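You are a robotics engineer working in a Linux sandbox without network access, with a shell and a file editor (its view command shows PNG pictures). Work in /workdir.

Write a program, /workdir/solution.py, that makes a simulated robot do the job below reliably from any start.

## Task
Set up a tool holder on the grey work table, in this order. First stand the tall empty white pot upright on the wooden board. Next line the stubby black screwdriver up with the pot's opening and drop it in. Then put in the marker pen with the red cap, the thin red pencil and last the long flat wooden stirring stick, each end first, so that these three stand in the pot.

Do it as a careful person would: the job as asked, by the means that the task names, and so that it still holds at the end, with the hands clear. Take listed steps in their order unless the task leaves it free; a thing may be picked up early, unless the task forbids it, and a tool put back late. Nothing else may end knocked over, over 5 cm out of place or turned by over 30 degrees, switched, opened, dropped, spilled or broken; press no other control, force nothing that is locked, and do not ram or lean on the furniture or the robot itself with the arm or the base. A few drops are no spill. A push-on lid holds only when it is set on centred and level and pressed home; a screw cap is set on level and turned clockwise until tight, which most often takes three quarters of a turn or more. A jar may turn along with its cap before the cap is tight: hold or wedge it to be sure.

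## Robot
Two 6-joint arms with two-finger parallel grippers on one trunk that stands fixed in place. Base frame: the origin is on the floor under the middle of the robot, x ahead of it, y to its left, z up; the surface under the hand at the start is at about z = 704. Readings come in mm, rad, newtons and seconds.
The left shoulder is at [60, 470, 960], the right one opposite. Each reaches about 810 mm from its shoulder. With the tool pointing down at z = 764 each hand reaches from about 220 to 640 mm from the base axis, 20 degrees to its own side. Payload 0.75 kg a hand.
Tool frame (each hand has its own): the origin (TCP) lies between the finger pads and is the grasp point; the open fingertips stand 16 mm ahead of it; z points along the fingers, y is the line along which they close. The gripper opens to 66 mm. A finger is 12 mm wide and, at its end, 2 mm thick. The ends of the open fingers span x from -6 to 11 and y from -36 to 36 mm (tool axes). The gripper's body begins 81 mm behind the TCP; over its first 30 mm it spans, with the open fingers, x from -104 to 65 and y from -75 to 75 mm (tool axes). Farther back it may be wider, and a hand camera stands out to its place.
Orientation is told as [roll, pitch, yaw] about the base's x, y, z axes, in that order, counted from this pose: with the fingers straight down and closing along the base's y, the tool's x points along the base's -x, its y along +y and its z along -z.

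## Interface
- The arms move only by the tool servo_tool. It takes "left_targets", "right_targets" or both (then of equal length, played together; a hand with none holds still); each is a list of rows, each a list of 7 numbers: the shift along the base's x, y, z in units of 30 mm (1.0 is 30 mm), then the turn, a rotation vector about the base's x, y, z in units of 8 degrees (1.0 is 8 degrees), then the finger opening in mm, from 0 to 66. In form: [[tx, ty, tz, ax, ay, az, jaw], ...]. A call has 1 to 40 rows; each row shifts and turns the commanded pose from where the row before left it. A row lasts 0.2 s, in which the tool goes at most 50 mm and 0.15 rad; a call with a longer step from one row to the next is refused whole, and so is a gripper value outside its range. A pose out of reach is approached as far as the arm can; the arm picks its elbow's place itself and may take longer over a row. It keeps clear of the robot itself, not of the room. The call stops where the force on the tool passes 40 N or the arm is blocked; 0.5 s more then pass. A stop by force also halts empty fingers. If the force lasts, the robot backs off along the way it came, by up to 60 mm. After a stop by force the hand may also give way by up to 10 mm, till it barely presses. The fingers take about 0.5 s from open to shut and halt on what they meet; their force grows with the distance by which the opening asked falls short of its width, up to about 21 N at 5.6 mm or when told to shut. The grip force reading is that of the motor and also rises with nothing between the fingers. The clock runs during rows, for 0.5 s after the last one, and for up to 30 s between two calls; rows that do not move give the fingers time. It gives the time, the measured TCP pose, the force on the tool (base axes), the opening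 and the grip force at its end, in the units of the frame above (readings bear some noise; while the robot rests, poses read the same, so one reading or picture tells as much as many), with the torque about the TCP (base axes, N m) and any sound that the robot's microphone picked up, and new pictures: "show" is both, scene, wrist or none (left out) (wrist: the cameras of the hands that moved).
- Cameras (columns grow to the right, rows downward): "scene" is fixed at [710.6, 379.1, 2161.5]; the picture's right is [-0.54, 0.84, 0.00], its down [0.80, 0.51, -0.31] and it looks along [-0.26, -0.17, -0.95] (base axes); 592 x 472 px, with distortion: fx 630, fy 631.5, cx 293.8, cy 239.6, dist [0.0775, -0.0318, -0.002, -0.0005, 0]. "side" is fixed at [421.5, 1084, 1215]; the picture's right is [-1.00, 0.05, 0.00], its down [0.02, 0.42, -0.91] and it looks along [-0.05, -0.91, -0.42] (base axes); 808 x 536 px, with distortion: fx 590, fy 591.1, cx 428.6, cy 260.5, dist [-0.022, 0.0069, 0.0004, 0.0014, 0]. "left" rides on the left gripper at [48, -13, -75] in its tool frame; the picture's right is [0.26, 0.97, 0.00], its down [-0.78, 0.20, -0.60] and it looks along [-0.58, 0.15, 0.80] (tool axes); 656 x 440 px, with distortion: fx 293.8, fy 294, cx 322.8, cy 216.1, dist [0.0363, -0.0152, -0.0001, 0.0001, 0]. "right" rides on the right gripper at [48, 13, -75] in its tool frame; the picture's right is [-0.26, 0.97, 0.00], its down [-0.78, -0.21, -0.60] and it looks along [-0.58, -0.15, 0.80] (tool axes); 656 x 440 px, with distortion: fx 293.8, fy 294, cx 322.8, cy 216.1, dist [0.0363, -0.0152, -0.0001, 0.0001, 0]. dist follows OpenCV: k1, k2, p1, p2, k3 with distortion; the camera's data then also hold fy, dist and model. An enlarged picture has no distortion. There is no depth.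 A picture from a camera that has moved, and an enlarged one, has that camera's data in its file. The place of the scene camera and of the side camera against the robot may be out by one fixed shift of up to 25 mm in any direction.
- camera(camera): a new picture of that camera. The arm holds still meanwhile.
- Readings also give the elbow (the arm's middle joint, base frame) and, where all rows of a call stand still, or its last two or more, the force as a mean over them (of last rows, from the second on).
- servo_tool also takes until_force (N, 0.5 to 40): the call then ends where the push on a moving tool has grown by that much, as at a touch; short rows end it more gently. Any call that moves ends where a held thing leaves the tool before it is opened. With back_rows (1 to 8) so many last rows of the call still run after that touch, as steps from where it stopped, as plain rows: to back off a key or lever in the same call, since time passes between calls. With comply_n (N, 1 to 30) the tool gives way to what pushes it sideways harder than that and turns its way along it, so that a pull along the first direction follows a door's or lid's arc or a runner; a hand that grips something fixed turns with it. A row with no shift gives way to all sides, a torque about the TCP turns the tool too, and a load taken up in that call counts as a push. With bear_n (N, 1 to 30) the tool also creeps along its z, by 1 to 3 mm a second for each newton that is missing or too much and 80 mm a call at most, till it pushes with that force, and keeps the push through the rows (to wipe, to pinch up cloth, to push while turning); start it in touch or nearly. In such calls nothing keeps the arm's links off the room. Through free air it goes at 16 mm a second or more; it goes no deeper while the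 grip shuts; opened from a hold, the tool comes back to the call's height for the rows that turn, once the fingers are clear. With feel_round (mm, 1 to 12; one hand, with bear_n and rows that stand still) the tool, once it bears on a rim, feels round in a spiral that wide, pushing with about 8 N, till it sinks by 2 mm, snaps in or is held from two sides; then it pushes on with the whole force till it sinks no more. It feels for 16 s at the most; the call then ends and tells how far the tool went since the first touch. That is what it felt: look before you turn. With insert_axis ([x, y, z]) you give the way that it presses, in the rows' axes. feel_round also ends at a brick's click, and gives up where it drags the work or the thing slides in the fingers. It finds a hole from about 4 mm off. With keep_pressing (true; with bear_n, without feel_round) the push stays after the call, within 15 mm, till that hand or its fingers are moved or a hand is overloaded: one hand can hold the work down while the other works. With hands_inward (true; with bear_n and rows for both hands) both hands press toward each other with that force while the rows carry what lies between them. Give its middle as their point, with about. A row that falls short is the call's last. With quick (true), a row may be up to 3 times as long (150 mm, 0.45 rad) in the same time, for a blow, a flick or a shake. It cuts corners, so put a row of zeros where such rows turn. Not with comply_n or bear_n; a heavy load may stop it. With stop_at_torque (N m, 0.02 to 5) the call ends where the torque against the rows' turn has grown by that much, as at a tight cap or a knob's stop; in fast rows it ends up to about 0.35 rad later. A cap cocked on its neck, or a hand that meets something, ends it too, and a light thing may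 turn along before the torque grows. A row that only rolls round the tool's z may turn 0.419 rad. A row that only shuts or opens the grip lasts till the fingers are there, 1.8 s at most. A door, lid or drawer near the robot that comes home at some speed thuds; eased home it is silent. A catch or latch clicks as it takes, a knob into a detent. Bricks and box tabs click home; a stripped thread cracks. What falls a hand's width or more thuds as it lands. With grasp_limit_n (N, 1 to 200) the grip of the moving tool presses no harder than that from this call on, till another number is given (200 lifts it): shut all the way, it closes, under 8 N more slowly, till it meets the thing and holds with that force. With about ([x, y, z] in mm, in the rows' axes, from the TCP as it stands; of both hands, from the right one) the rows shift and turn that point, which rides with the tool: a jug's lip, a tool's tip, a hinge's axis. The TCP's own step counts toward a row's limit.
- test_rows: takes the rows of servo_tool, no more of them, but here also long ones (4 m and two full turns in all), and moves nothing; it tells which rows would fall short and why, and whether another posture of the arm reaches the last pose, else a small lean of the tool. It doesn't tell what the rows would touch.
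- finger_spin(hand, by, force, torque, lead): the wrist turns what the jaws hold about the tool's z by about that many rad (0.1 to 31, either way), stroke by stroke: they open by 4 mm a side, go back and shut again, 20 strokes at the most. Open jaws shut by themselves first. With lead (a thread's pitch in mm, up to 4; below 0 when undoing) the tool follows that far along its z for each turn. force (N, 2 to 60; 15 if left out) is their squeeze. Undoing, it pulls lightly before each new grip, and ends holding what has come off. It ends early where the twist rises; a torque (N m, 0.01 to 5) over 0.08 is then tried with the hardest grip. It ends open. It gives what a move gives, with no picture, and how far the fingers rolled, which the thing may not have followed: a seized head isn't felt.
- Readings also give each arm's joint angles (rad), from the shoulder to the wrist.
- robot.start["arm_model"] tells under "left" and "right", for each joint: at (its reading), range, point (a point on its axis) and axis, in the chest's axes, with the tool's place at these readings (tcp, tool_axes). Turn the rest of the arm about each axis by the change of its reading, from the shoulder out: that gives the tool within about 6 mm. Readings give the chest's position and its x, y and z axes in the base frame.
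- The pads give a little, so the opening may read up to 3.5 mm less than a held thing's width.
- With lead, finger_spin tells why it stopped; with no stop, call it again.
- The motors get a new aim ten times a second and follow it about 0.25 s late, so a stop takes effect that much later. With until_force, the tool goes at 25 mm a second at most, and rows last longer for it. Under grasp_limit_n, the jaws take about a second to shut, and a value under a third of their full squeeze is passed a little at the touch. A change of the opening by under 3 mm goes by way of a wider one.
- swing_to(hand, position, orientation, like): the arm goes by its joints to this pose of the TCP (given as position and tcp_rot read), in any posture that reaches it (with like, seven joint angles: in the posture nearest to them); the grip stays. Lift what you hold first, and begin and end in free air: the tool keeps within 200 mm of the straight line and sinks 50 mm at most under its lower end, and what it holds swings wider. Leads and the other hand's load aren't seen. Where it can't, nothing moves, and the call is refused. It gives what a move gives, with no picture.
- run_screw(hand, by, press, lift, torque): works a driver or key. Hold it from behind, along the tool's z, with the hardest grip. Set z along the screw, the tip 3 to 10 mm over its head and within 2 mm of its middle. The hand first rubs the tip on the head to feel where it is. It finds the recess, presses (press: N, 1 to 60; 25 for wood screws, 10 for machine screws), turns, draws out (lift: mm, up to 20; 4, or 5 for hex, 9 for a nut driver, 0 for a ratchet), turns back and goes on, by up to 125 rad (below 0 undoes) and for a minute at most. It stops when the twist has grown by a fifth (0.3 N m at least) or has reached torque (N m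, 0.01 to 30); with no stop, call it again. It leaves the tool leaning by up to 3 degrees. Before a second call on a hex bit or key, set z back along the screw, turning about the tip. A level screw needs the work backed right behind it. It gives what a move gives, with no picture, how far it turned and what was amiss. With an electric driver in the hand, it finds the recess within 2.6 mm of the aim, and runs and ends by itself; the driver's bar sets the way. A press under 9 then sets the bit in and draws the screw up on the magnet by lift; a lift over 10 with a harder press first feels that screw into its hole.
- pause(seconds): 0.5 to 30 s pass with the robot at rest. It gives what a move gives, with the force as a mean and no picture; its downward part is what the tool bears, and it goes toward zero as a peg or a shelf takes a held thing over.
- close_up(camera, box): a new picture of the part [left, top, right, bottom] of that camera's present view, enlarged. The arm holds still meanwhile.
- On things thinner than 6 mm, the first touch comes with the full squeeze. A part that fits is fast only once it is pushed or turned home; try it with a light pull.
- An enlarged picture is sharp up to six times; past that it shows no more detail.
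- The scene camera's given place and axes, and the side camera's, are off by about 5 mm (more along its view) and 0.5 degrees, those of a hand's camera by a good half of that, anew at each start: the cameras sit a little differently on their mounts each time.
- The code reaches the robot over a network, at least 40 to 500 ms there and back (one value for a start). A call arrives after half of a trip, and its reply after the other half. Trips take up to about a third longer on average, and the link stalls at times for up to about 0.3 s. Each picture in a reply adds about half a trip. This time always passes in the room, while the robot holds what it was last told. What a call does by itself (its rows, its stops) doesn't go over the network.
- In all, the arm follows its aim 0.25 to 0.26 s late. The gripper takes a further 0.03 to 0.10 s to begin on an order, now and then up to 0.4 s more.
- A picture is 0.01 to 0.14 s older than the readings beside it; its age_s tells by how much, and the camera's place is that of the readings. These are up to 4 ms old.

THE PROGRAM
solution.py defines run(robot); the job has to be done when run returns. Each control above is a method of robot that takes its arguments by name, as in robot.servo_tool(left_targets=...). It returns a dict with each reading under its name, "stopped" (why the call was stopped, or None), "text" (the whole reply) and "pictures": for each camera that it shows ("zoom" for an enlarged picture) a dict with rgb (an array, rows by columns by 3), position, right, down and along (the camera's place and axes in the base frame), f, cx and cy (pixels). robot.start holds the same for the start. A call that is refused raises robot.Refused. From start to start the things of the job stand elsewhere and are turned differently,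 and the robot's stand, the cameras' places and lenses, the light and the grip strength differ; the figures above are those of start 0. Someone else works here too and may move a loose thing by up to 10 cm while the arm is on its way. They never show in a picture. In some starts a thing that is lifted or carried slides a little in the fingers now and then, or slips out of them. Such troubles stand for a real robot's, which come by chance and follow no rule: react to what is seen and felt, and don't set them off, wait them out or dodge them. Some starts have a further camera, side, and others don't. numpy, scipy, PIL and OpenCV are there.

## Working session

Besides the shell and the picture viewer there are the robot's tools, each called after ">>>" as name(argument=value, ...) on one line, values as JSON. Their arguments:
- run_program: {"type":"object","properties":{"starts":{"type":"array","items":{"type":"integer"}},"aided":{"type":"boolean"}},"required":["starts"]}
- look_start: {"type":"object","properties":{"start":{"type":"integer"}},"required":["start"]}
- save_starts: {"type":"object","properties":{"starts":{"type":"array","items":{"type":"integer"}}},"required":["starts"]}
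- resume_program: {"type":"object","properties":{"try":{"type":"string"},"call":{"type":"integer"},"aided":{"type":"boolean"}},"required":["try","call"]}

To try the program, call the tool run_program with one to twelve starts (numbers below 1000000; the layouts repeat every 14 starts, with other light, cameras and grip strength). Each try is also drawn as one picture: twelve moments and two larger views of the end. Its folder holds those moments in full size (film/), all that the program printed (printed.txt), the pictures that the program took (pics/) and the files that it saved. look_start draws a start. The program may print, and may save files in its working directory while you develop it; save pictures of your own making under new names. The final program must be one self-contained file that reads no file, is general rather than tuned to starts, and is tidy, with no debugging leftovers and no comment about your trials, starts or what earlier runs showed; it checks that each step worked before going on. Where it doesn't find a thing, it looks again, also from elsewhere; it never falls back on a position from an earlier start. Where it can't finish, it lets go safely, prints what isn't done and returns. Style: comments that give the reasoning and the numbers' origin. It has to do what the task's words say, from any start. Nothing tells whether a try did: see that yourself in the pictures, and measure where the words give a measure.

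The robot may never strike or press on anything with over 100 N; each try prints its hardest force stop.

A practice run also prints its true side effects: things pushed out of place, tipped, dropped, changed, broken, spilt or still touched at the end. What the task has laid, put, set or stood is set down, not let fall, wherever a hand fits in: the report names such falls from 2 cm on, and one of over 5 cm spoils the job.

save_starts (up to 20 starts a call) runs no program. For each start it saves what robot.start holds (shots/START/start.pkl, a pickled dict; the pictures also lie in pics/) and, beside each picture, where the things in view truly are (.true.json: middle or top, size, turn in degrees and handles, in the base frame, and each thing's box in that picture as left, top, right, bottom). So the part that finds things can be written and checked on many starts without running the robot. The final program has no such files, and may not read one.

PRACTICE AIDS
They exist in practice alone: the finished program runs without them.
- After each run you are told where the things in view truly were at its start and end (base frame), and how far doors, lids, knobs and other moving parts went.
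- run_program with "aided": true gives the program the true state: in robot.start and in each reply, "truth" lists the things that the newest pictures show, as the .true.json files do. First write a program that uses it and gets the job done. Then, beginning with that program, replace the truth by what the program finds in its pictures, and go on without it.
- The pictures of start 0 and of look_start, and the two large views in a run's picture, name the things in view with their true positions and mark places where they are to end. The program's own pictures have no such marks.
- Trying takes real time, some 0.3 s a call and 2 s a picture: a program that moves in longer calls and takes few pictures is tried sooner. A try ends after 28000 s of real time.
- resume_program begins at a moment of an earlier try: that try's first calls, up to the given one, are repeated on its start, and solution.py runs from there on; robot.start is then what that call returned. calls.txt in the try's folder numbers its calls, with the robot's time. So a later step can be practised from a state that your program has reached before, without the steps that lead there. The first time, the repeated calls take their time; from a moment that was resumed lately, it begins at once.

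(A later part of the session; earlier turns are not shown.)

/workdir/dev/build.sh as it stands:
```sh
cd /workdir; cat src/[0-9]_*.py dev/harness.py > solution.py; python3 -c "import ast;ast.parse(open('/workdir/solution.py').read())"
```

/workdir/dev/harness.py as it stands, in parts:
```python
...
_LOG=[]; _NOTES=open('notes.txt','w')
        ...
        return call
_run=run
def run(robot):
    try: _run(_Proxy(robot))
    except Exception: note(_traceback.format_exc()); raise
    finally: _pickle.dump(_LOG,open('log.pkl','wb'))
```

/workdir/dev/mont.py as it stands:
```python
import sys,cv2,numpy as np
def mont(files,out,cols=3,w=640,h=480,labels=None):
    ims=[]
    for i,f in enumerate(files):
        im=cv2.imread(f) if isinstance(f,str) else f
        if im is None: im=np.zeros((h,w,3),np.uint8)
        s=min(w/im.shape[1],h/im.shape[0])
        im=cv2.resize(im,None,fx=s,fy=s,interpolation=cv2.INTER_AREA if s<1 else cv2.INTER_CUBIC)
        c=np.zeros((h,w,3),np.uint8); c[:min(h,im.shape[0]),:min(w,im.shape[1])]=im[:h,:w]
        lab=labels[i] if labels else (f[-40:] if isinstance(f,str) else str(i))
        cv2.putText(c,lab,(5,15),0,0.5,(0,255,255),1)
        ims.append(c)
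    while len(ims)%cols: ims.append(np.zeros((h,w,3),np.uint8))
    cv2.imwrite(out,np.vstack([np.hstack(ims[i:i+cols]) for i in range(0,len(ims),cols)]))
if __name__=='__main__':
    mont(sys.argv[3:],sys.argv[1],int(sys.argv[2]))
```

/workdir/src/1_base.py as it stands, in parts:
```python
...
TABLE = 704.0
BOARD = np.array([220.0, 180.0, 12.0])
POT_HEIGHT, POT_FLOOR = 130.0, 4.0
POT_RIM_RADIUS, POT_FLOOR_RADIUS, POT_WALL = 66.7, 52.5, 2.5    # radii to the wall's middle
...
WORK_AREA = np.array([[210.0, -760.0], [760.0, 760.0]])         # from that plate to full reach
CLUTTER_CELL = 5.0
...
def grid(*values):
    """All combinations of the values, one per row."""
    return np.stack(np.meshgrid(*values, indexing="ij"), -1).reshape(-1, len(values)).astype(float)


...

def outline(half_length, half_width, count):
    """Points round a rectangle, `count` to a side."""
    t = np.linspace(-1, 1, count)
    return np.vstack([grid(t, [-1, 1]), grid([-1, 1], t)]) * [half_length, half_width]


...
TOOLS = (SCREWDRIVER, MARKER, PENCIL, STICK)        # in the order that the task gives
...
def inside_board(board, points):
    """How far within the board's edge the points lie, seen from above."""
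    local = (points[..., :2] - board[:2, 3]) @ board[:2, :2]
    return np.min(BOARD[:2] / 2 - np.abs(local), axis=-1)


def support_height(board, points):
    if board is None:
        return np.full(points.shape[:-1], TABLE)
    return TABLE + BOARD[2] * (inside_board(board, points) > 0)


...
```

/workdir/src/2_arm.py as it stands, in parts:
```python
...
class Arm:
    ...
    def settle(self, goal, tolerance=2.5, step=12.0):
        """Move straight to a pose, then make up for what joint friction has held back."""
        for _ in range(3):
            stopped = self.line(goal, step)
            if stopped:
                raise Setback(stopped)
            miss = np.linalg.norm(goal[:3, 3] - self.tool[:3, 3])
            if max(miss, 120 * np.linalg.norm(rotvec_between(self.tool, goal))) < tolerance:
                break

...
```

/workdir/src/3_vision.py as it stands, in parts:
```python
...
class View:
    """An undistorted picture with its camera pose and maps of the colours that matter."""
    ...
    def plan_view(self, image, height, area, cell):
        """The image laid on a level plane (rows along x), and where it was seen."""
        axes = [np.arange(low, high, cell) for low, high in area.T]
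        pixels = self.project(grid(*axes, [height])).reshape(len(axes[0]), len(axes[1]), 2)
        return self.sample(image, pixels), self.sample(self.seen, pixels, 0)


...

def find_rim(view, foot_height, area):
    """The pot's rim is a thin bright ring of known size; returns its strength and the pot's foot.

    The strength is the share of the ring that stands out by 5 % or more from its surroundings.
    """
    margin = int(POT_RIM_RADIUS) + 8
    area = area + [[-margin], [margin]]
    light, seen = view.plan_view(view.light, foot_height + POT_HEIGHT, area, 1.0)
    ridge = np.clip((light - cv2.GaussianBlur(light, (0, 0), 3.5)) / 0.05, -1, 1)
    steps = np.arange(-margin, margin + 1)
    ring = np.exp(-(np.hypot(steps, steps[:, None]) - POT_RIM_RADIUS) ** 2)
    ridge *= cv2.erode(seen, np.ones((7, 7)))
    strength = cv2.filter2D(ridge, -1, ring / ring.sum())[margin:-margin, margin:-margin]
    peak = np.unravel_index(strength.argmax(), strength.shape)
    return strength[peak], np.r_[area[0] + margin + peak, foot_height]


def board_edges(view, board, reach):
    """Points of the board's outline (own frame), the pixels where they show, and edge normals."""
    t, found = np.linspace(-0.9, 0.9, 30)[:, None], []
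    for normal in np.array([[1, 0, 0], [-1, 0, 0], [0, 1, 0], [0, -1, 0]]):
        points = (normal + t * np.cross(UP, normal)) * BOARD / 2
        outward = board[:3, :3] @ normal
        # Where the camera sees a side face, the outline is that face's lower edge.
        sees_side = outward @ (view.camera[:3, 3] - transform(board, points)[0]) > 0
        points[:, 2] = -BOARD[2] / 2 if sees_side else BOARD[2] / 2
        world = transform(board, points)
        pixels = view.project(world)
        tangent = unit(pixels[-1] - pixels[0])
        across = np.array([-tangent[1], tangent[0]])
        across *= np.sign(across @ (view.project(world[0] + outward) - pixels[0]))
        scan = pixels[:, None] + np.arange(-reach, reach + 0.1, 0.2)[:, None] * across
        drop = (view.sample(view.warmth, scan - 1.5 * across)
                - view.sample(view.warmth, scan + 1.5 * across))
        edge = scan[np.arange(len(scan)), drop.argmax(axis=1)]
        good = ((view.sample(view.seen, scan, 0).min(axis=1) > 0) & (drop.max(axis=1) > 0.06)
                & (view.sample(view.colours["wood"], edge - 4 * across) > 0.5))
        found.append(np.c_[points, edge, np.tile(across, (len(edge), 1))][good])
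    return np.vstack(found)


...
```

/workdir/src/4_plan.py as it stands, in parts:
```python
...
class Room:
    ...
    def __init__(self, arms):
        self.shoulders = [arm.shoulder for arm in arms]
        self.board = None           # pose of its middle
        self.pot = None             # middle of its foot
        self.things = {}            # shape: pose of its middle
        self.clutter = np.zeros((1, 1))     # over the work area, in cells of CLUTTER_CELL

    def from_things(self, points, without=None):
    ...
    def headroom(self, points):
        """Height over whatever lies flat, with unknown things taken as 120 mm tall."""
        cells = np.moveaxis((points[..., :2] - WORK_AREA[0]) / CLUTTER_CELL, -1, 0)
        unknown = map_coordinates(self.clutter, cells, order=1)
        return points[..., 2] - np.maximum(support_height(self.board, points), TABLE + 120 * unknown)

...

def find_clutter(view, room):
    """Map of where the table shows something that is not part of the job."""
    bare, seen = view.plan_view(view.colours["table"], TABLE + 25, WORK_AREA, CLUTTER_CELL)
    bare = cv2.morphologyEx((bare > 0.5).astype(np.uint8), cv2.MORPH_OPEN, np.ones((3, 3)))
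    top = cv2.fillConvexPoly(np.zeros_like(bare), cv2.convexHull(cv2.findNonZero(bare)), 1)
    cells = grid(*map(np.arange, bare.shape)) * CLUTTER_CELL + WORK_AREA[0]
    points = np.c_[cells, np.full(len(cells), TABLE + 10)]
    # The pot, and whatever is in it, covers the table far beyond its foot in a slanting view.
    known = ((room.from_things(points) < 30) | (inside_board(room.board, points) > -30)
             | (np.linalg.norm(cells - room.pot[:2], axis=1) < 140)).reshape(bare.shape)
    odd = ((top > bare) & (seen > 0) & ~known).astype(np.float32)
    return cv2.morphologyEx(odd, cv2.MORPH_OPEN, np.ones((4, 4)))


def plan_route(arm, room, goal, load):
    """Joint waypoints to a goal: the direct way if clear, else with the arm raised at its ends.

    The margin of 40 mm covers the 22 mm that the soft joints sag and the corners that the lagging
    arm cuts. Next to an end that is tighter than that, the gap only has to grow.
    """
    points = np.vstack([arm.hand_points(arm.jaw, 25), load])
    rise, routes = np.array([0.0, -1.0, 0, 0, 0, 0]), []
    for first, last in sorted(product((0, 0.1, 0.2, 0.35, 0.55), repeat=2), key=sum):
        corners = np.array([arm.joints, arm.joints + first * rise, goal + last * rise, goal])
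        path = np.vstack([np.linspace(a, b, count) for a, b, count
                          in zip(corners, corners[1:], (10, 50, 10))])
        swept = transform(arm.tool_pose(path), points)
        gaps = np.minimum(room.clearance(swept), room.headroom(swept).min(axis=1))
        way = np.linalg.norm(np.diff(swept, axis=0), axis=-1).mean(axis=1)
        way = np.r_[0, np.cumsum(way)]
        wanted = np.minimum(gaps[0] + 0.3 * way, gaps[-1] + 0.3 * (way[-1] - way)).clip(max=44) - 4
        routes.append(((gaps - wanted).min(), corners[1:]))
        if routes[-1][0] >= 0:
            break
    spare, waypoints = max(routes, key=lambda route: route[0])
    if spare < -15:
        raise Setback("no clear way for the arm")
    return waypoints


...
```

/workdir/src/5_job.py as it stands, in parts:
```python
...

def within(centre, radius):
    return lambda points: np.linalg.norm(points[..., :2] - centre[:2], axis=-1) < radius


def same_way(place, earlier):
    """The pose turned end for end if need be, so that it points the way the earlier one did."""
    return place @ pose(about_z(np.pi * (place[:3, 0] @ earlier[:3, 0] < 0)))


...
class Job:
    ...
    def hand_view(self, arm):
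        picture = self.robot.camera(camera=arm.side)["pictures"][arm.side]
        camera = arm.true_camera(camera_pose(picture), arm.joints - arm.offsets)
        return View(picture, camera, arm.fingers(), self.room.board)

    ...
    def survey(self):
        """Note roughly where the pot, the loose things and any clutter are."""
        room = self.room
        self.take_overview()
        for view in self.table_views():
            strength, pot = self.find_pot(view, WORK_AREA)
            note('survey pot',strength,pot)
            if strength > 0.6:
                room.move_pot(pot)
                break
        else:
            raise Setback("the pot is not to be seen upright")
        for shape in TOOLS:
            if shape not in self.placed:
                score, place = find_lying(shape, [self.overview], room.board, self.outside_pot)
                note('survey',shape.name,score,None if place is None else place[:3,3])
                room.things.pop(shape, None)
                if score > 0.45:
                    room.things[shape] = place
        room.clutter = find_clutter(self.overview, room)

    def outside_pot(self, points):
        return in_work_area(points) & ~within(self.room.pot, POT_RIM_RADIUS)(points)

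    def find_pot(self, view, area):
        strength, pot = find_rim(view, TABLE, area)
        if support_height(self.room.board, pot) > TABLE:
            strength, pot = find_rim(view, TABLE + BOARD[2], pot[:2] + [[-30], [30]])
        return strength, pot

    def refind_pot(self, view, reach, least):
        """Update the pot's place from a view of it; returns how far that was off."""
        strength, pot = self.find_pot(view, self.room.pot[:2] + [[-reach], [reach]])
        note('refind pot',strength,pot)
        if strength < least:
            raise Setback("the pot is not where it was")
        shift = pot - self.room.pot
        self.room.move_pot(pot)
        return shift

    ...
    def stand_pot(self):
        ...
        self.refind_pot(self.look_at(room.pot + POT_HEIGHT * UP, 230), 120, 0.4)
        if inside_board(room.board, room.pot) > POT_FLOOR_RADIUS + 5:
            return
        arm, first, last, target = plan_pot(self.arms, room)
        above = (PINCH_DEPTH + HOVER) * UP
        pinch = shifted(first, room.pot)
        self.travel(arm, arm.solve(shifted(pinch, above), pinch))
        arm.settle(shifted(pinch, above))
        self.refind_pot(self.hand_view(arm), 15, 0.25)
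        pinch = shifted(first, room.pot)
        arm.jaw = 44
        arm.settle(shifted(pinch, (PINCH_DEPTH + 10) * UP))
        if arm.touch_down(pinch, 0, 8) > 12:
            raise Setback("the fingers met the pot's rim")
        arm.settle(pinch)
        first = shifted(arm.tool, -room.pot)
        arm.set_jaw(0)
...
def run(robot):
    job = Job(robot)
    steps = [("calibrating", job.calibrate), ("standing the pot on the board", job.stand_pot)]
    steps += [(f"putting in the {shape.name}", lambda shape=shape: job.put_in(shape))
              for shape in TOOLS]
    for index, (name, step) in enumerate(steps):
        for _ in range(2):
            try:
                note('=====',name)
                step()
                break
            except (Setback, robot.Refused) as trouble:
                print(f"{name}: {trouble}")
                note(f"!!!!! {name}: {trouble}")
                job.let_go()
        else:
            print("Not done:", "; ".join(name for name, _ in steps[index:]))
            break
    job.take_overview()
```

```bash
cd /workdir; cut -c1-190 runs/005_start3/notes.txt | grep -v "swing_to [lr] 0" ; ls runs/005_start3/pics | grep png | tr '\n' ' '
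```

```text
===== calibrating
  #7 camera {'camera': 'scene'}
  #11 camera {'camera': 'left'}
board view 0.824999988079071 89
  #15 camera {'camera': 'left'}
board view 0.824999988079071 99
  #18 camera {'camera': 'left'}
board view 0.949999988079071 105
  #21 camera {'camera': 'left'}
board view 0.875 96
  #24 camera {'camera': 'left'}
board view 0.824999988079071 94
  #27 camera {'camera': 'left'}
board view 0.8998557329177856 98
  #34 camera {'camera': 'right'}
board view 0.9888474512845278 112
  #37 camera {'camera': 'right'}
board view 0.9218619691673666 108
  #41 camera {'camera': 'right'}
board view 0.925000011920929 103
  #45 camera {'camera': 'right'}
board view 0.875 96
  #48 camera {'camera': 'right'}
board view 0.8201256543397903 76
  #51 camera {'camera': 'right'}
board view 0.762499988079071 80
calib 0.9990159591241932 [np.float64(0.5), np.float64(0.4), np.float64(0.4), np.float64(0.2), np.float64(0.4), np.float64(0.2), np.float64(1.0), np.float64(0.2), np.float64(0.6), np.float64(
board [417.25 -42.23 710.  ] -164.0459160725484
  #55 camera {'camera': 'scene'}
  #56 close_up {'camera': 'scene', 'box': [210, 207, 380, 376]}
===== standing the pot on the board
  #57 camera {'camera': 'scene'}
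survey pot 0.9061264 [408. 210. 704.]
survey screwdriver 0.9546120001468807 [ 448.59 -347.5   720.5 ]
survey marker 0.9153819512575865 [ 582.1  -187.96  713.  ]
survey pencil 0.9484604354947805 [ 425.33 -244.26  708.  ]
survey stick 0.9808000592747703 [444.8  463.26 708.  ]
  #60 camera {'camera': 'left'}
refind pot 0.79779106 [407. 211. 704.]
  #63 servo_tool l 1 t88.0 [371. 272. 894.] [ 0.55  0.13  2.    0.05  0.94 -2.11] F [13. -7. -2.] w 65.9 
  #64 camera {'camera': 'left'}
refind pot 0.1735939 [399. 206. 704.]
!!!!! standing the pot on the board: the pot is not where it was
===== standing the pot on the board
  #67 camera {'camera': 'scene'}
survey pot 0.91869295 [382. 156. 704.]
survey screwdriver 0.9537992801051587 [ 448.65 -347.5   720.5 ]
survey marker 0.9156093467026949 [ 582.2  -187.99  713.  ]
survey pencil 0.9453912363387644 [ 425.33 -244.26  708.  ]
survey stick 0.9762701003346592 [444.84 463.32 708.  ]
  #70 camera {'camera': 'left'}
refind pot 0.81164294 [380. 157. 704.]
  #73 servo_tool l 2 t102.6 [322. 195. 896.] [ 0.83  0.15  1.96 -0.06  0.94  1.9 ] F [ 10. -10.  -3.] w 65.9 
  #74 camera {'camera': 'left'}
refind pot 0.3273417 [381. 157. 704.]
  #75 servo_tool l 4 t104.4 [323. 192. 870.] [ 0.84  0.19  2.01 -0.07  0.82  1.92] F [ 2. -1.  7.] w 43.7 
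  #76 servo_tool l 2 t105.4 [321. 195. 856.] [ 0.84  0.22  2.01 -0.07  0.81  1.92] F [-0.  1.  5.] w 43.7 
  #77 servo_tool l 13 t108.7 [322. 195. 820.] [ 0.83  0.31  2.04 -0.07  0.71  1.92] F [ 1. -2.  6.] w 43.7 
  #78 servo_tool l 1 t109.6 [322. 195. 818.] [ 0.83  0.31  2.04 -0.07  0.7   1.92] F [ 2. -5.  3.] w 43.7 
  #79 servo_tool l 2 t110.8 [322. 195. 818.] [ 0.83  0.31  2.05 -0.07  0.7   1.92] F [ 1. -3.  4.] w 3.0 
  #80 camera {'camera': 'left'}
  #81 servo_tool l 7 t113.2 [320. 199. 859.] [ 0.83  0.23  2.   -0.06  0.87  1.89] F [ -0.  -0. -10.] w 3.0 
  #82 servo_tool l 2 t114.2 [322. 196. 872.] [ 0.83  0.19  1.99 -0.06  0.87  1.91] F [ 3.  0. -8.] w 3.0 
  #83 camera {'camera': 'left'}
  #84 servo_tool l 11 t117.3 [365.  -7. 884.] [ 1.03  0.75  1.01 -0.07  1.27  2.08] F [-12.  21.  -2.] w 3.0 
  #85 servo_tool l 1 t118.1 [363.  -8. 878.] [ 1.03  0.77  1.   -0.07  1.28  2.1 ] F [ 2. -0.  3.] w 3.0 
  #86 servo_tool l 1 t119.1 [359.  -5. 873.] [ 1.03  0.77  1.   -0.07  1.29  2.1 ] F [-4. 10.  1.] w 3.0 
  #87 camera {'camera': 'left'}
  #88 servo_tool l 3 t120.6 [359.  -6. 848.] [ 1.03  0.8   1.05 -0.07  1.21  2.09] F [ 3. -2.  5.] w 3.0 
  #89 servo_tool l 7 t123.1 [359.  -6. 828.] [ 1.03  0.82  1.06 -0.07  1.18  2.09] F [-5.  7. -1.] w 3.0 stopped in row 7 (left hand): the force on the tool changed by as much as was asked; 
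set down -2.6284230713472425
  #90 servo_tool l 5 t125.5 [359.  -6. 829.] [ 1.03  0.82  1.06 -0.07  1.18  2.09] F [-5.  8. -1.] w 44.2 
  #91 servo_tool l 7 t127.6 [357.  -3. 886.] [ 1.03  0.79  0.93 -0.07  1.38  2.08] F [-0.  0. -7.] w 44.2 
  #92 servo_tool l 2 t128.7 [359.  -8. 906.] [ 1.03  0.76  0.92 -0.07  1.39  2.08] F [ 5. -8. -5.] w 44.2 
  #93 servo_tool l 2 t129.9 [360.  -8. 907.] [ 1.03  0.76  0.91 -0.07  1.39  2.08] F [ 4. -6. -5.] w 66.1 
  #95 camera {'camera': 'left'}
refind pot 0.5944858 [412.25 -50.23 716.  ]
===== putting in the screwdriver
  #99 camera {'camera': 'scene'}
survey pot 0.8919906 [413. -49. 716.]
survey screwdriver 0.9556557605974376 [ 448.58 -347.5   720.5 ]
survey marker 0.9173464444465935 [ 582.03 -187.87  713.  ]
survey pencil 0.9477948993444443 [ 425.32 -244.45  708.  ]
survey stick 0.9780232803313993 [444.78 463.24 708.  ]
  #102 camera {'camera': 'right'}
close look screwdriver 0.9865037389099598 (array([ 452.92, -351.44,  720.5 ]), array([ 0.9 , -0.44,  0.  ]))
PLAN screwdriver right cost 1.2870878830802872 end 1 fall 0 slant -34.99999999999612 goal [405.74 -53.99 825.33] [-0.3  -0.17 -0.94]
  #105 servo_tool r 2 t148.7 [ 424. -328.  786.] [ 0.62  0.4   2.23 -1.28  0.52  2.15] F [10.  6. -9.] w 66.0 
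  #106 camera {'camera': 'right'}
low look 0.6743776453658938 [13.67 -0.24  0.  ] 0.07032409874564119
  #107 servo_tool r 5 t150.7 [ 427. -328.  749.] [ 0.59  0.52  2.25 -1.68  0.46  2.51] F [2. 2. 4.] w 61.8 
  #108 servo_tool r 2 t151.7 [ 417. -336.  733.] [ 0.59  0.56  2.25 -1.64  0.46  2.47] F [-6. -5.  7.] w 61.8 
  #109 servo_tool r 1 t152.7 [ 422. -331.  734.] [ 0.59  0.56  2.24 -1.63  0.46  2.46] F [-6. -3.  8.] w 61.8 
  #110 servo_tool r 5 t154.3 [ 422. -330.  721.] [ 0.59  0.6   2.23 -1.7   0.45  2.54] F [-7. -4.  8.] w 61.8 
touch 0.5174824954374344 [-0.65  2.81 -0.18]
  #111 servo_tool r 2 t155.6 [ 423. -329.  721.] [ 0.6   0.61  2.22 -1.71  0.46  2.56] F [-1.  1.  6.] w 33.0 
width 33.0
  #112 servo_tool r 9 t158.1 [ 417. -335.  771.] [ 0.59  0.43  2.26 -1.34  0.47  2.14] F [  9.   5. -12.] w 33.0 
  #113 servo_tool r 3 t159.4 [ 424. -332.  788.] [ 0.59  0.38  2.26 -1.34  0.48  2.13] F [ 10.   5. -11.] w 33.0 
  #114 camera {'camera': 'right'}
  #119 servo_tool r 1 t167.5 [402. -44. 947.] [ 0.98  0.36  1.59 -0.42  0.65 -2.48] F [ -8. -13.  -2.] w 33.0 
  #120 close_up {'camera': 'scene', 'box': [192, 204, 378, 391]}
  #121 camera {'camera': 'side'}
  #122 servo_tool r 10 t170.8 [405. -42. 881.] [ 0.98  0.46  1.69 -0.59  0.47 -2.28] F [1. 2. 5.] w 33.0 
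  #123 servo_tool r 1 t171.6 [401. -43. 875.] [ 0.98  0.46  1.69 -0.56  0.47 -2.3 ] F [-0.  3.  4.] w 33.0 
  #124 servo_tool r 9 t174.1 [402. -44. 851.] [ 0.98  0.51  1.71 -0.63  0.41 -2.23] F [1. 2. 5.] w 33.0 
insert 0.7712303099219753 [ 0.49 -0.41  0.77]
  #125 camera {'camera': 'side'}
  #126 servo_tool r 4 t176.0 [402. -44. 850.] [ 0.98  0.51  1.71 -0.63  0.41 -2.23] F [-1.  0.  5.] w 47.9 
  #127 servo_tool r 6 t177.8 [384. -57. 860.] [ 1.    0.44  1.77 -0.6   0.45 -2.24] F [ 8. 13. -8.] w 47.9 
  #128 servo_tool r 4 t179.3 [384. -55. 874.] [ 1.    0.41  1.77 -0.6   0.46 -2.24] F [ 4.  3. -7.] w 47.9 
  #129 servo_tool r 4 t180.8 [383. -54. 913.] [ 1.01  0.35  1.73 -0.5   0.55 -2.36] F [ 1. -0. -9.] w 47.9 
  #130 servo_tool r 2 t181.8 [383. -54. 914.] [ 1.01  0.35  1.73 -0.5   0.56 -2.36] F [ 3.  4. -8.] w 65.9 
  #132 camera {'camera': 'right'}
refind pot 0.33503035 [ 295.25 -128.23  704.  ]
!!!!! putting in the screwdriver: the pot is not where it was
===== putting in the screwdriver
  #136 camera {'camera': 'scene'}
survey pot 0.88011146 [424. -47. 716.]
survey marker 0.914448733907193 [ 582.04 -187.86  713.  ]
survey pencil 0.944687279406935 [ 425.33 -244.26  708.  ]
survey stick 0.9748156634450424 [444.93 463.39 708.  ]
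  #140 camera {'camera': 'left'}
close look screwdriver 0.5644598007202148 (array([256.78,  26.85, 720.5 ]), array([ 0.55, -0.83,  0.  ]))
PLAN screwdriver left cost 11.6989144541246 end 1 fall 0 slant -43.99999999998078 goal [422.05 -39.73 815.33] [-0.09  0.33 -0.94]
#145 swing_to REFUSED it found no way there; nothing moved
!!!!! putting in the screwdriver: it found no way there; nothing moved
  #150 camera {'camera': 'scene'}
000_left.png 000_right.png 000_scene.png 000_side.png 008_scene.png 013_left.png 017_left.png 021_left.png 025_left.png 029_left.png 032_left.png 041_right.png 045_right.png 049_right.png 054_right.png 058_right.png 062_right.png 067_scene.png 068_zoom.png 069_scene.png 073_left.png 078_left.png 081_scene.png 085_left.png 090_left.png 097_left.png 100_left.png 105_left.png 114_left.png 119_scene.png 122_right.png 127_right.png 136_right.png 143_zoom.png 144_side.png 149_side.png 157_right.png 161_scene.png 165_left.png 176_scene.png 
```

View /workdir/runs/005_start3/film.png

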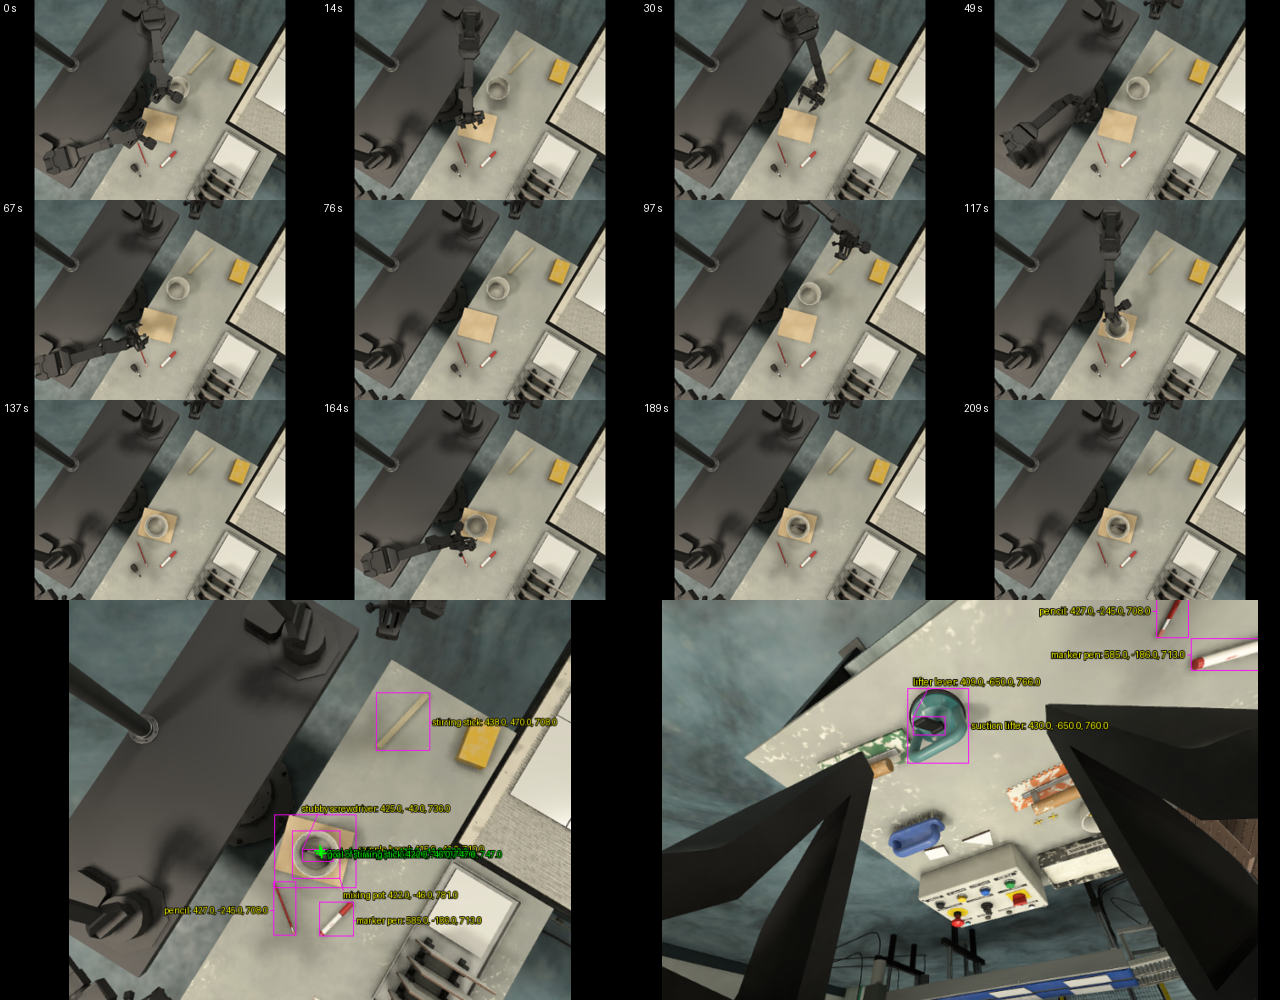

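```bash
cd /workdir/runs/005_start3/pics; python3 /workdir/dev/mont.py /tmp/a.png 3 078_left.png 090_left.png 097_left.png 100_left.png 114_left.png 122_right.png 127_right.png 136_right.png 143_zoom.png 149_side.png 157_right.png 165_left.png
```

```text
(no output)
```

View /tmp/a.png

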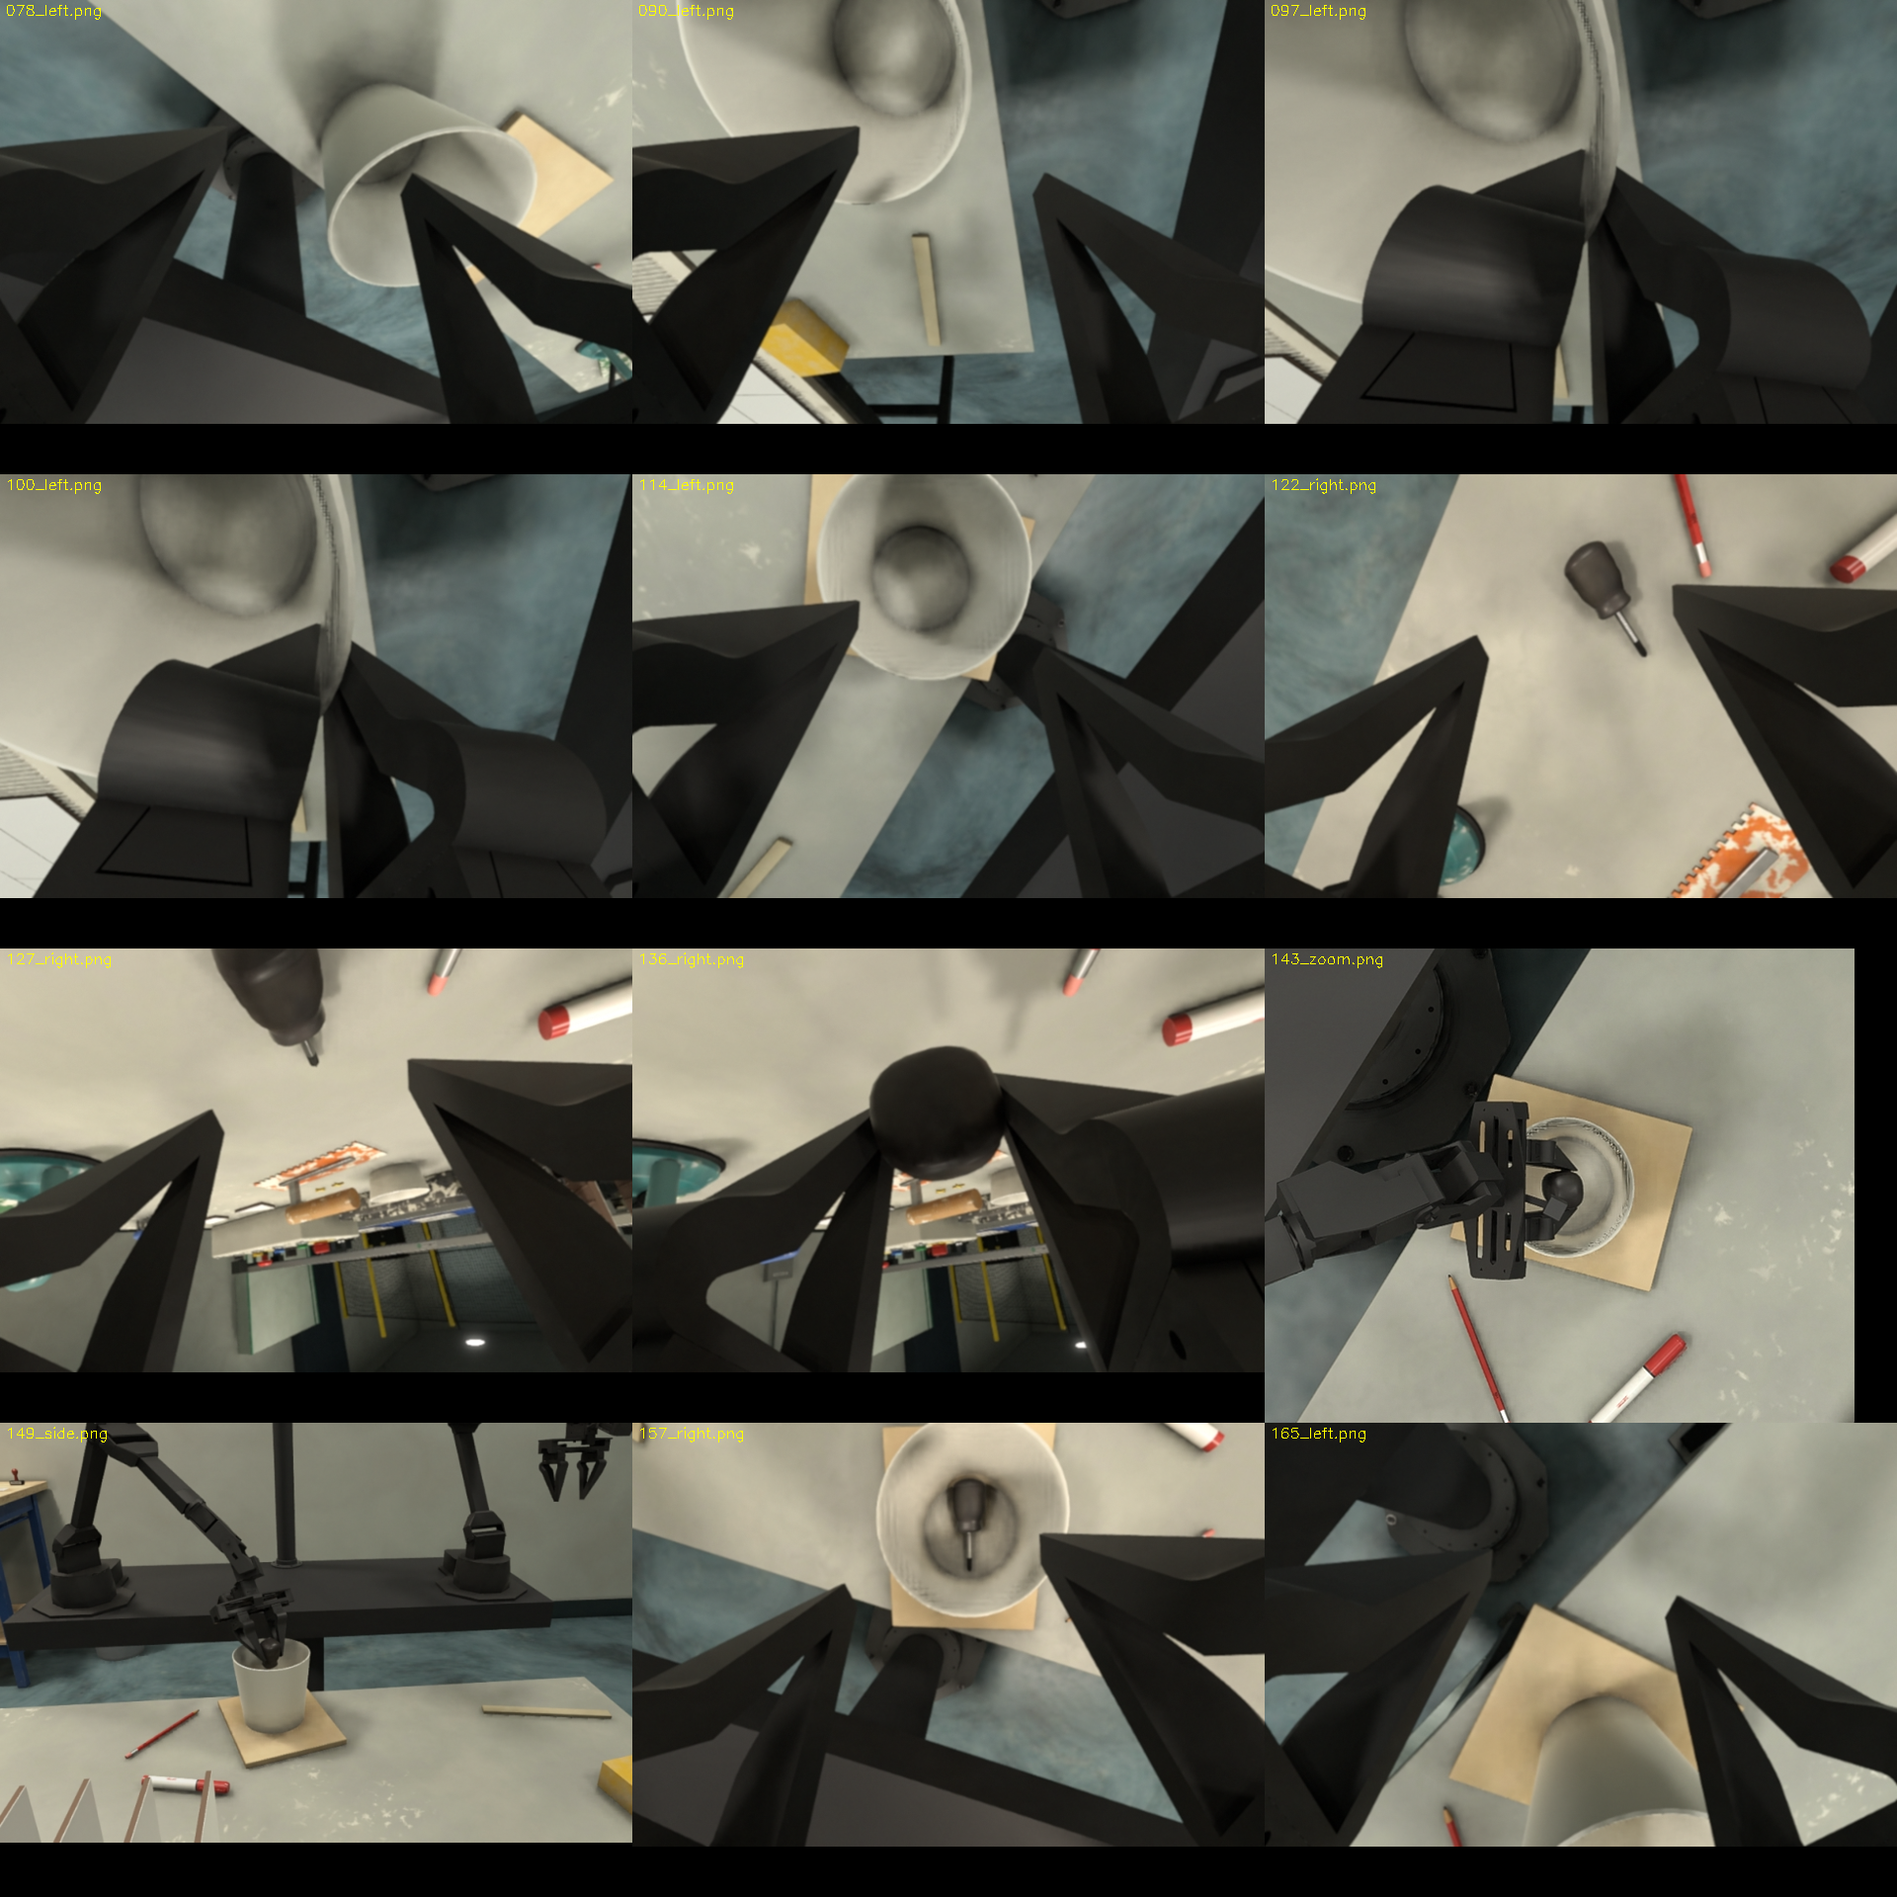

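```bash
cd /workdir; python3 - <<'E'
p='/workdir/src/3_vision.py'; s=open(p).read()
a=s.index("def find_rim("); b=s.index("def board_edges(")
s=s[:a]+'''def find_pot(view, board, area):
    """The pot's rim is a thin bright ring of known size; returns its strength and the pot's foot.

    The strength is the share of the ring's visible part that stands out by 5 % or more from its
    surroundings. The pot may stand on the table or on the board, so both heights are tried.
    """
    margin = int(POT_RIM_RADIUS) + 8
    steps = np.arange(-margin, margin + 1)
    ring = np.exp(-(np.hypot(steps, steps[:, None]) - POT_RIM_RADIUS) ** 2)
    middles = grid(*[np.arange(low, high) for low, high in area.T])
    found = []
    for height in (TABLE, TABLE + BOARD[2]):
        light, seen = view.plan_view(view.light, height + POT_HEIGHT, area + [[-margin], [margin]], 1)
        seen = cv2.erode(seen, np.ones((7, 7)))
        ridge = np.clip((light - cv2.GaussianBlur(light, (0, 0), 3.5)) / 0.05, -1, 1)
        total, share = (cv2.filter2D(image, -1, ring / ring.sum())[margin:-margin, margin:-margin]
                        for image in (ridge * seen, seen))
        strength = (total / share.clip(0.5)).ravel() * (support_height(board, middles) == height)
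        found.append((strength.max(), np.r_[middles[strength.argmax()], height]))
    return max(found, key=lambda pot: pot[0])


'''+s[b:]
open(p,'w').write(s)

p='/workdir/src/4_plan.py'; s=open(p).read()
a=s.index("def find_clutter("); b=s.index("def plan_route(")
s=s[:a]+s[b:]
s=s.replace('''        self.clutter = np.zeros((1, 1))     # over the work area, in cells of CLUTTER_CELL
''','''        self.top = self.clutter = np.zeros((1, 1))      # maps of the work area, from map_table

    def map_table(self, view):
        """Note where the table top is, and where it shows something that is no part of the job."""
        bare, seen = view.plan_view(view.colours["table"], TABLE, WORK_AREA, MAP_CELL)
        bare = cv2.morphologyEx((bare > 0.5).astype(np.uint8), cv2.MORPH_OPEN, np.ones((5, 5)))
        self.top = cv2.fillConvexPoly(np.zeros_like(bare), cv2.convexHull(cv2.findNonZero(bare)), 1)
        cells = grid(*map(np.arange, bare.shape), [0]) * MAP_CELL + [*WORK_AREA[0], TABLE]
        # In a slanting view the pot and its shadow cover the table far beyond its foot.
        known = ((self.from_things(cells) < 30) | (inside_board(self.board, cells) > -30)
                 | within(self.pot, 160)(cells)).reshape(bare.shape)
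        odd = ((self.top > bare) & (seen > 0) & ~known).astype(np.float32)
        self.clutter = cv2.morphologyEx(odd, cv2.MORPH_OPEN, np.ones((4, 4)))

    @staticmethod
    def look_up(chart, points):
        cells = np.moveaxis((points[..., :2] - WORK_AREA[0]) / MAP_CELL, -1, 0)
        return map_coordinates(chart, cells, order=0)

    def on_open_table(self, points):
        return (self.look_up(self.top, points) > 0) & ~within(self.pot, POT_RIM_RADIUS)(points)
''')
s=s.replace('''        cells = np.moveaxis((points[..., :2] - WORK_AREA[0]) / CLUTTER_CELL, -1, 0)
        unknown = map_coordinates(self.clutter, cells, order=1)
        return points[..., 2] - np.maximum(support_height(self.board, points), TABLE + 120 * unknown)''','''        unknown = TABLE + 120 * self.look_up(self.clutter, points)
        return points[..., 2] - np.maximum(support_height(self.board, points), unknown)''')
open(p,'w').write(s)
p='/workdir/src/1_base.py'; s=open(p).read()
s=s.replace("CLUTTER_CELL","MAP_CELL")
s=s.replace("def outline(",'''def within(centre, radius):
    return lambda points: np.linalg.norm(points[..., :2] - centre[:2], axis=-1) < radius


def outline(''')
open(p,'w').write(s)
p='/workdir/src/5_job.py'; s=open(p).read()
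a=s.index("def within("); b=s.index("def same_way(")
s=s[:a]+s[b:]
a=s.index("    def outside_pot("); b=s.index("    def refind_pot(")
s=s[:a]+s[b:]
s=s.replace("self.find_pot(view, ","find_pot(view, self.room.board, ").replace("self.outside_pot","room.on_open_table")
s=s.replace("        room.clutter = find_clutter(self.overview, room)\n","        room.map_table(self.overview)\n")
s=s.replace("        for shape in TOOLS:\n            if shape not in self.placed:","        room.map_table(self.overview)\n        for shape in TOOLS:\n            if shape not in self.placed:")
s=s.replace("self.refind_pot(self.hand_view(arm), 15, 0.25)","self.refind_pot(self.hand_view(arm), 15, 0.4)")
s=s.replace("        for _ in range(2):\n            try:","        for _ in range(3):\n            try:")
open(p,'w').write(s)
p='/workdir/dev/harness.py'; s=open(p).read()
s=s.replace("_run=run\n",'''_VIEWS=[]; _init=View.__init__; _JOB=[]; _jinit=Job.__init__
def _job_init(s,r): _jinit(s,r); _JOB.append(s)
Job.__init__=_job_init
def _view_init(s,picture,camera,solids=(),board=None):
    import sys; _init(s,picture,camera,solids,board); f=sys._getframe(2); stack=[]
    while f and f.f_code.co_name!='run': stack.append(f.f_code.co_name); f=f.f_back
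    r=_JOB[-1].room
    _VIEWS.append(dict(call=len(_LOG)-1,picture=picture,camera=camera,solids=solids,board=board,stack=stack,pot=r.pot,things={k.name:v for k,v in r.things.items()},truth=_LOG[-1][2].get('truth'),offsets=[a.offsets for a in _JOB[-1].arms]))
View.__init__=_view_init
_run=run
''').replace("_pickle.dump(_LOG,open('log.pkl','wb'))","_pickle.dump((_LOG,_VIEWS),open('log.pkl','wb'))")
open(p,'w').write(s)
E
sh dev/build.sh
```

```text
(no output)
```

>>> run_program(starts=[3,1], aided=true)

```text
start 3: the program ran to its end; ended at 394 s after 274 calls; force stops 0; side effects: none; picture: runs/006_start3/film.png
truly, at the start (base frame, mm): mixing pot middle [403.0, 213.0, 769.0], turned -82.0 degrees; sample board middle [415.0, -41.0, 710.0], turned 17.0 degrees; stubby screwdriver middle [451.0, -349.0, 720.0], turned -22.0 degrees; marker pen middle [585.0, -186.0, 713.0], turned 77.0 degrees; pencil middle [427.0, -245.0, 708.0], turned 144.0 degrees; stirring stick middle [438.0, 470.0, 708.0], turned -101.0 degrees
truly, at the end (base frame, mm): mixing pot middle [422.0, -35.0, 781.0], turned -87.0 degrees; sample board middle [415.0, -41.0, 710.0], turned 17.0 degrees; stubby screwdriver middle [429.0, -39.0, 736.0], turned -146.0 degrees; marker pen middle [396.0, -2.0, 788.0], turned -59.0 degrees; pencil middle [475.0, -48.0, 828.0], turned 167.0 degrees; stirring stick middle [442.0, -87.0, 843.0], turned -49.0 degrees; lifter lever middle [409.0, -650.0, 766.0], turned to 48.0 degrees (shut 48.0, open 0.0); suction lifter middle [430.0, -650.0, 760.0], turned -90.0 degrees
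truly, parts that move: lifter lever turns from 48 (shut) to 0 (open) degrees: 48 at the start, 48 to 48 on the way, 48 at the end
standing the pot on the board: the pot is not where it was
putting in the pencil: the fingers missed the pencil

start 1: the program ran to its end; ended at 311 s after 195 calls; force stops 0; side effects: none; picture: runs/006_start1/film.png
truly, at the start (base frame, mm): mixing pot middle [471.0, 279.0, 769.0], turned -174.0 degrees; sample board middle [389.0, 36.0, 710.0], turned 98.0 degrees; stubby screwdriver middle [377.0, -335.0, 720.0], turned 61.0 degrees; marker pen middle [430.0, -120.0, 713.0], turned 0.0 degrees; pencil middle [512.0, -280.0, 708.0], turned -144.0 degrees; stirring stick middle [519.0, 475.0, 708.0], turned 123.0 degrees
truly, at the end (base frame, mm): mixing pot middle [390.0, 37.0, 781.0], turned -171.0 degrees; sample board middle [389.0, 36.0, 710.0], turned 98.0 degrees; stubby screwdriver middle [379.0, -334.0, 720.0], turned 60.0 degrees; marker pen middle [430.0, -120.0, 713.0], turned 0.0 degrees; pencil middle [512.0, -280.0, 708.0], turned -144.0 degrees; stirring stick middle [519.0, 475.0, 708.0], turned 123.0 degrees; lifter lever middle [408.0, -700.0, 766.0], turned to 48.0 degrees (shut 48.0, open 0.0); suction lifter middle [430.0, -700.0, 760.0], turned -90.0 degrees
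truly, parts that move: lifter lever turns from 48 (shut) to 0 (open) degrees: 48 at the start, 48 to 48 on the way, 48 at the end
standing the pot on the board: the pot is not where it was
putting in the screwdriver: it found no way there; nothing moved
putting in the screwdriver: it found no way there; nothing moved
putting in the screwdriver: it found no way there; nothing moved
Not done: putting in the screwdriver; putting in the marker; putting in the pencil; putting in the stick
```

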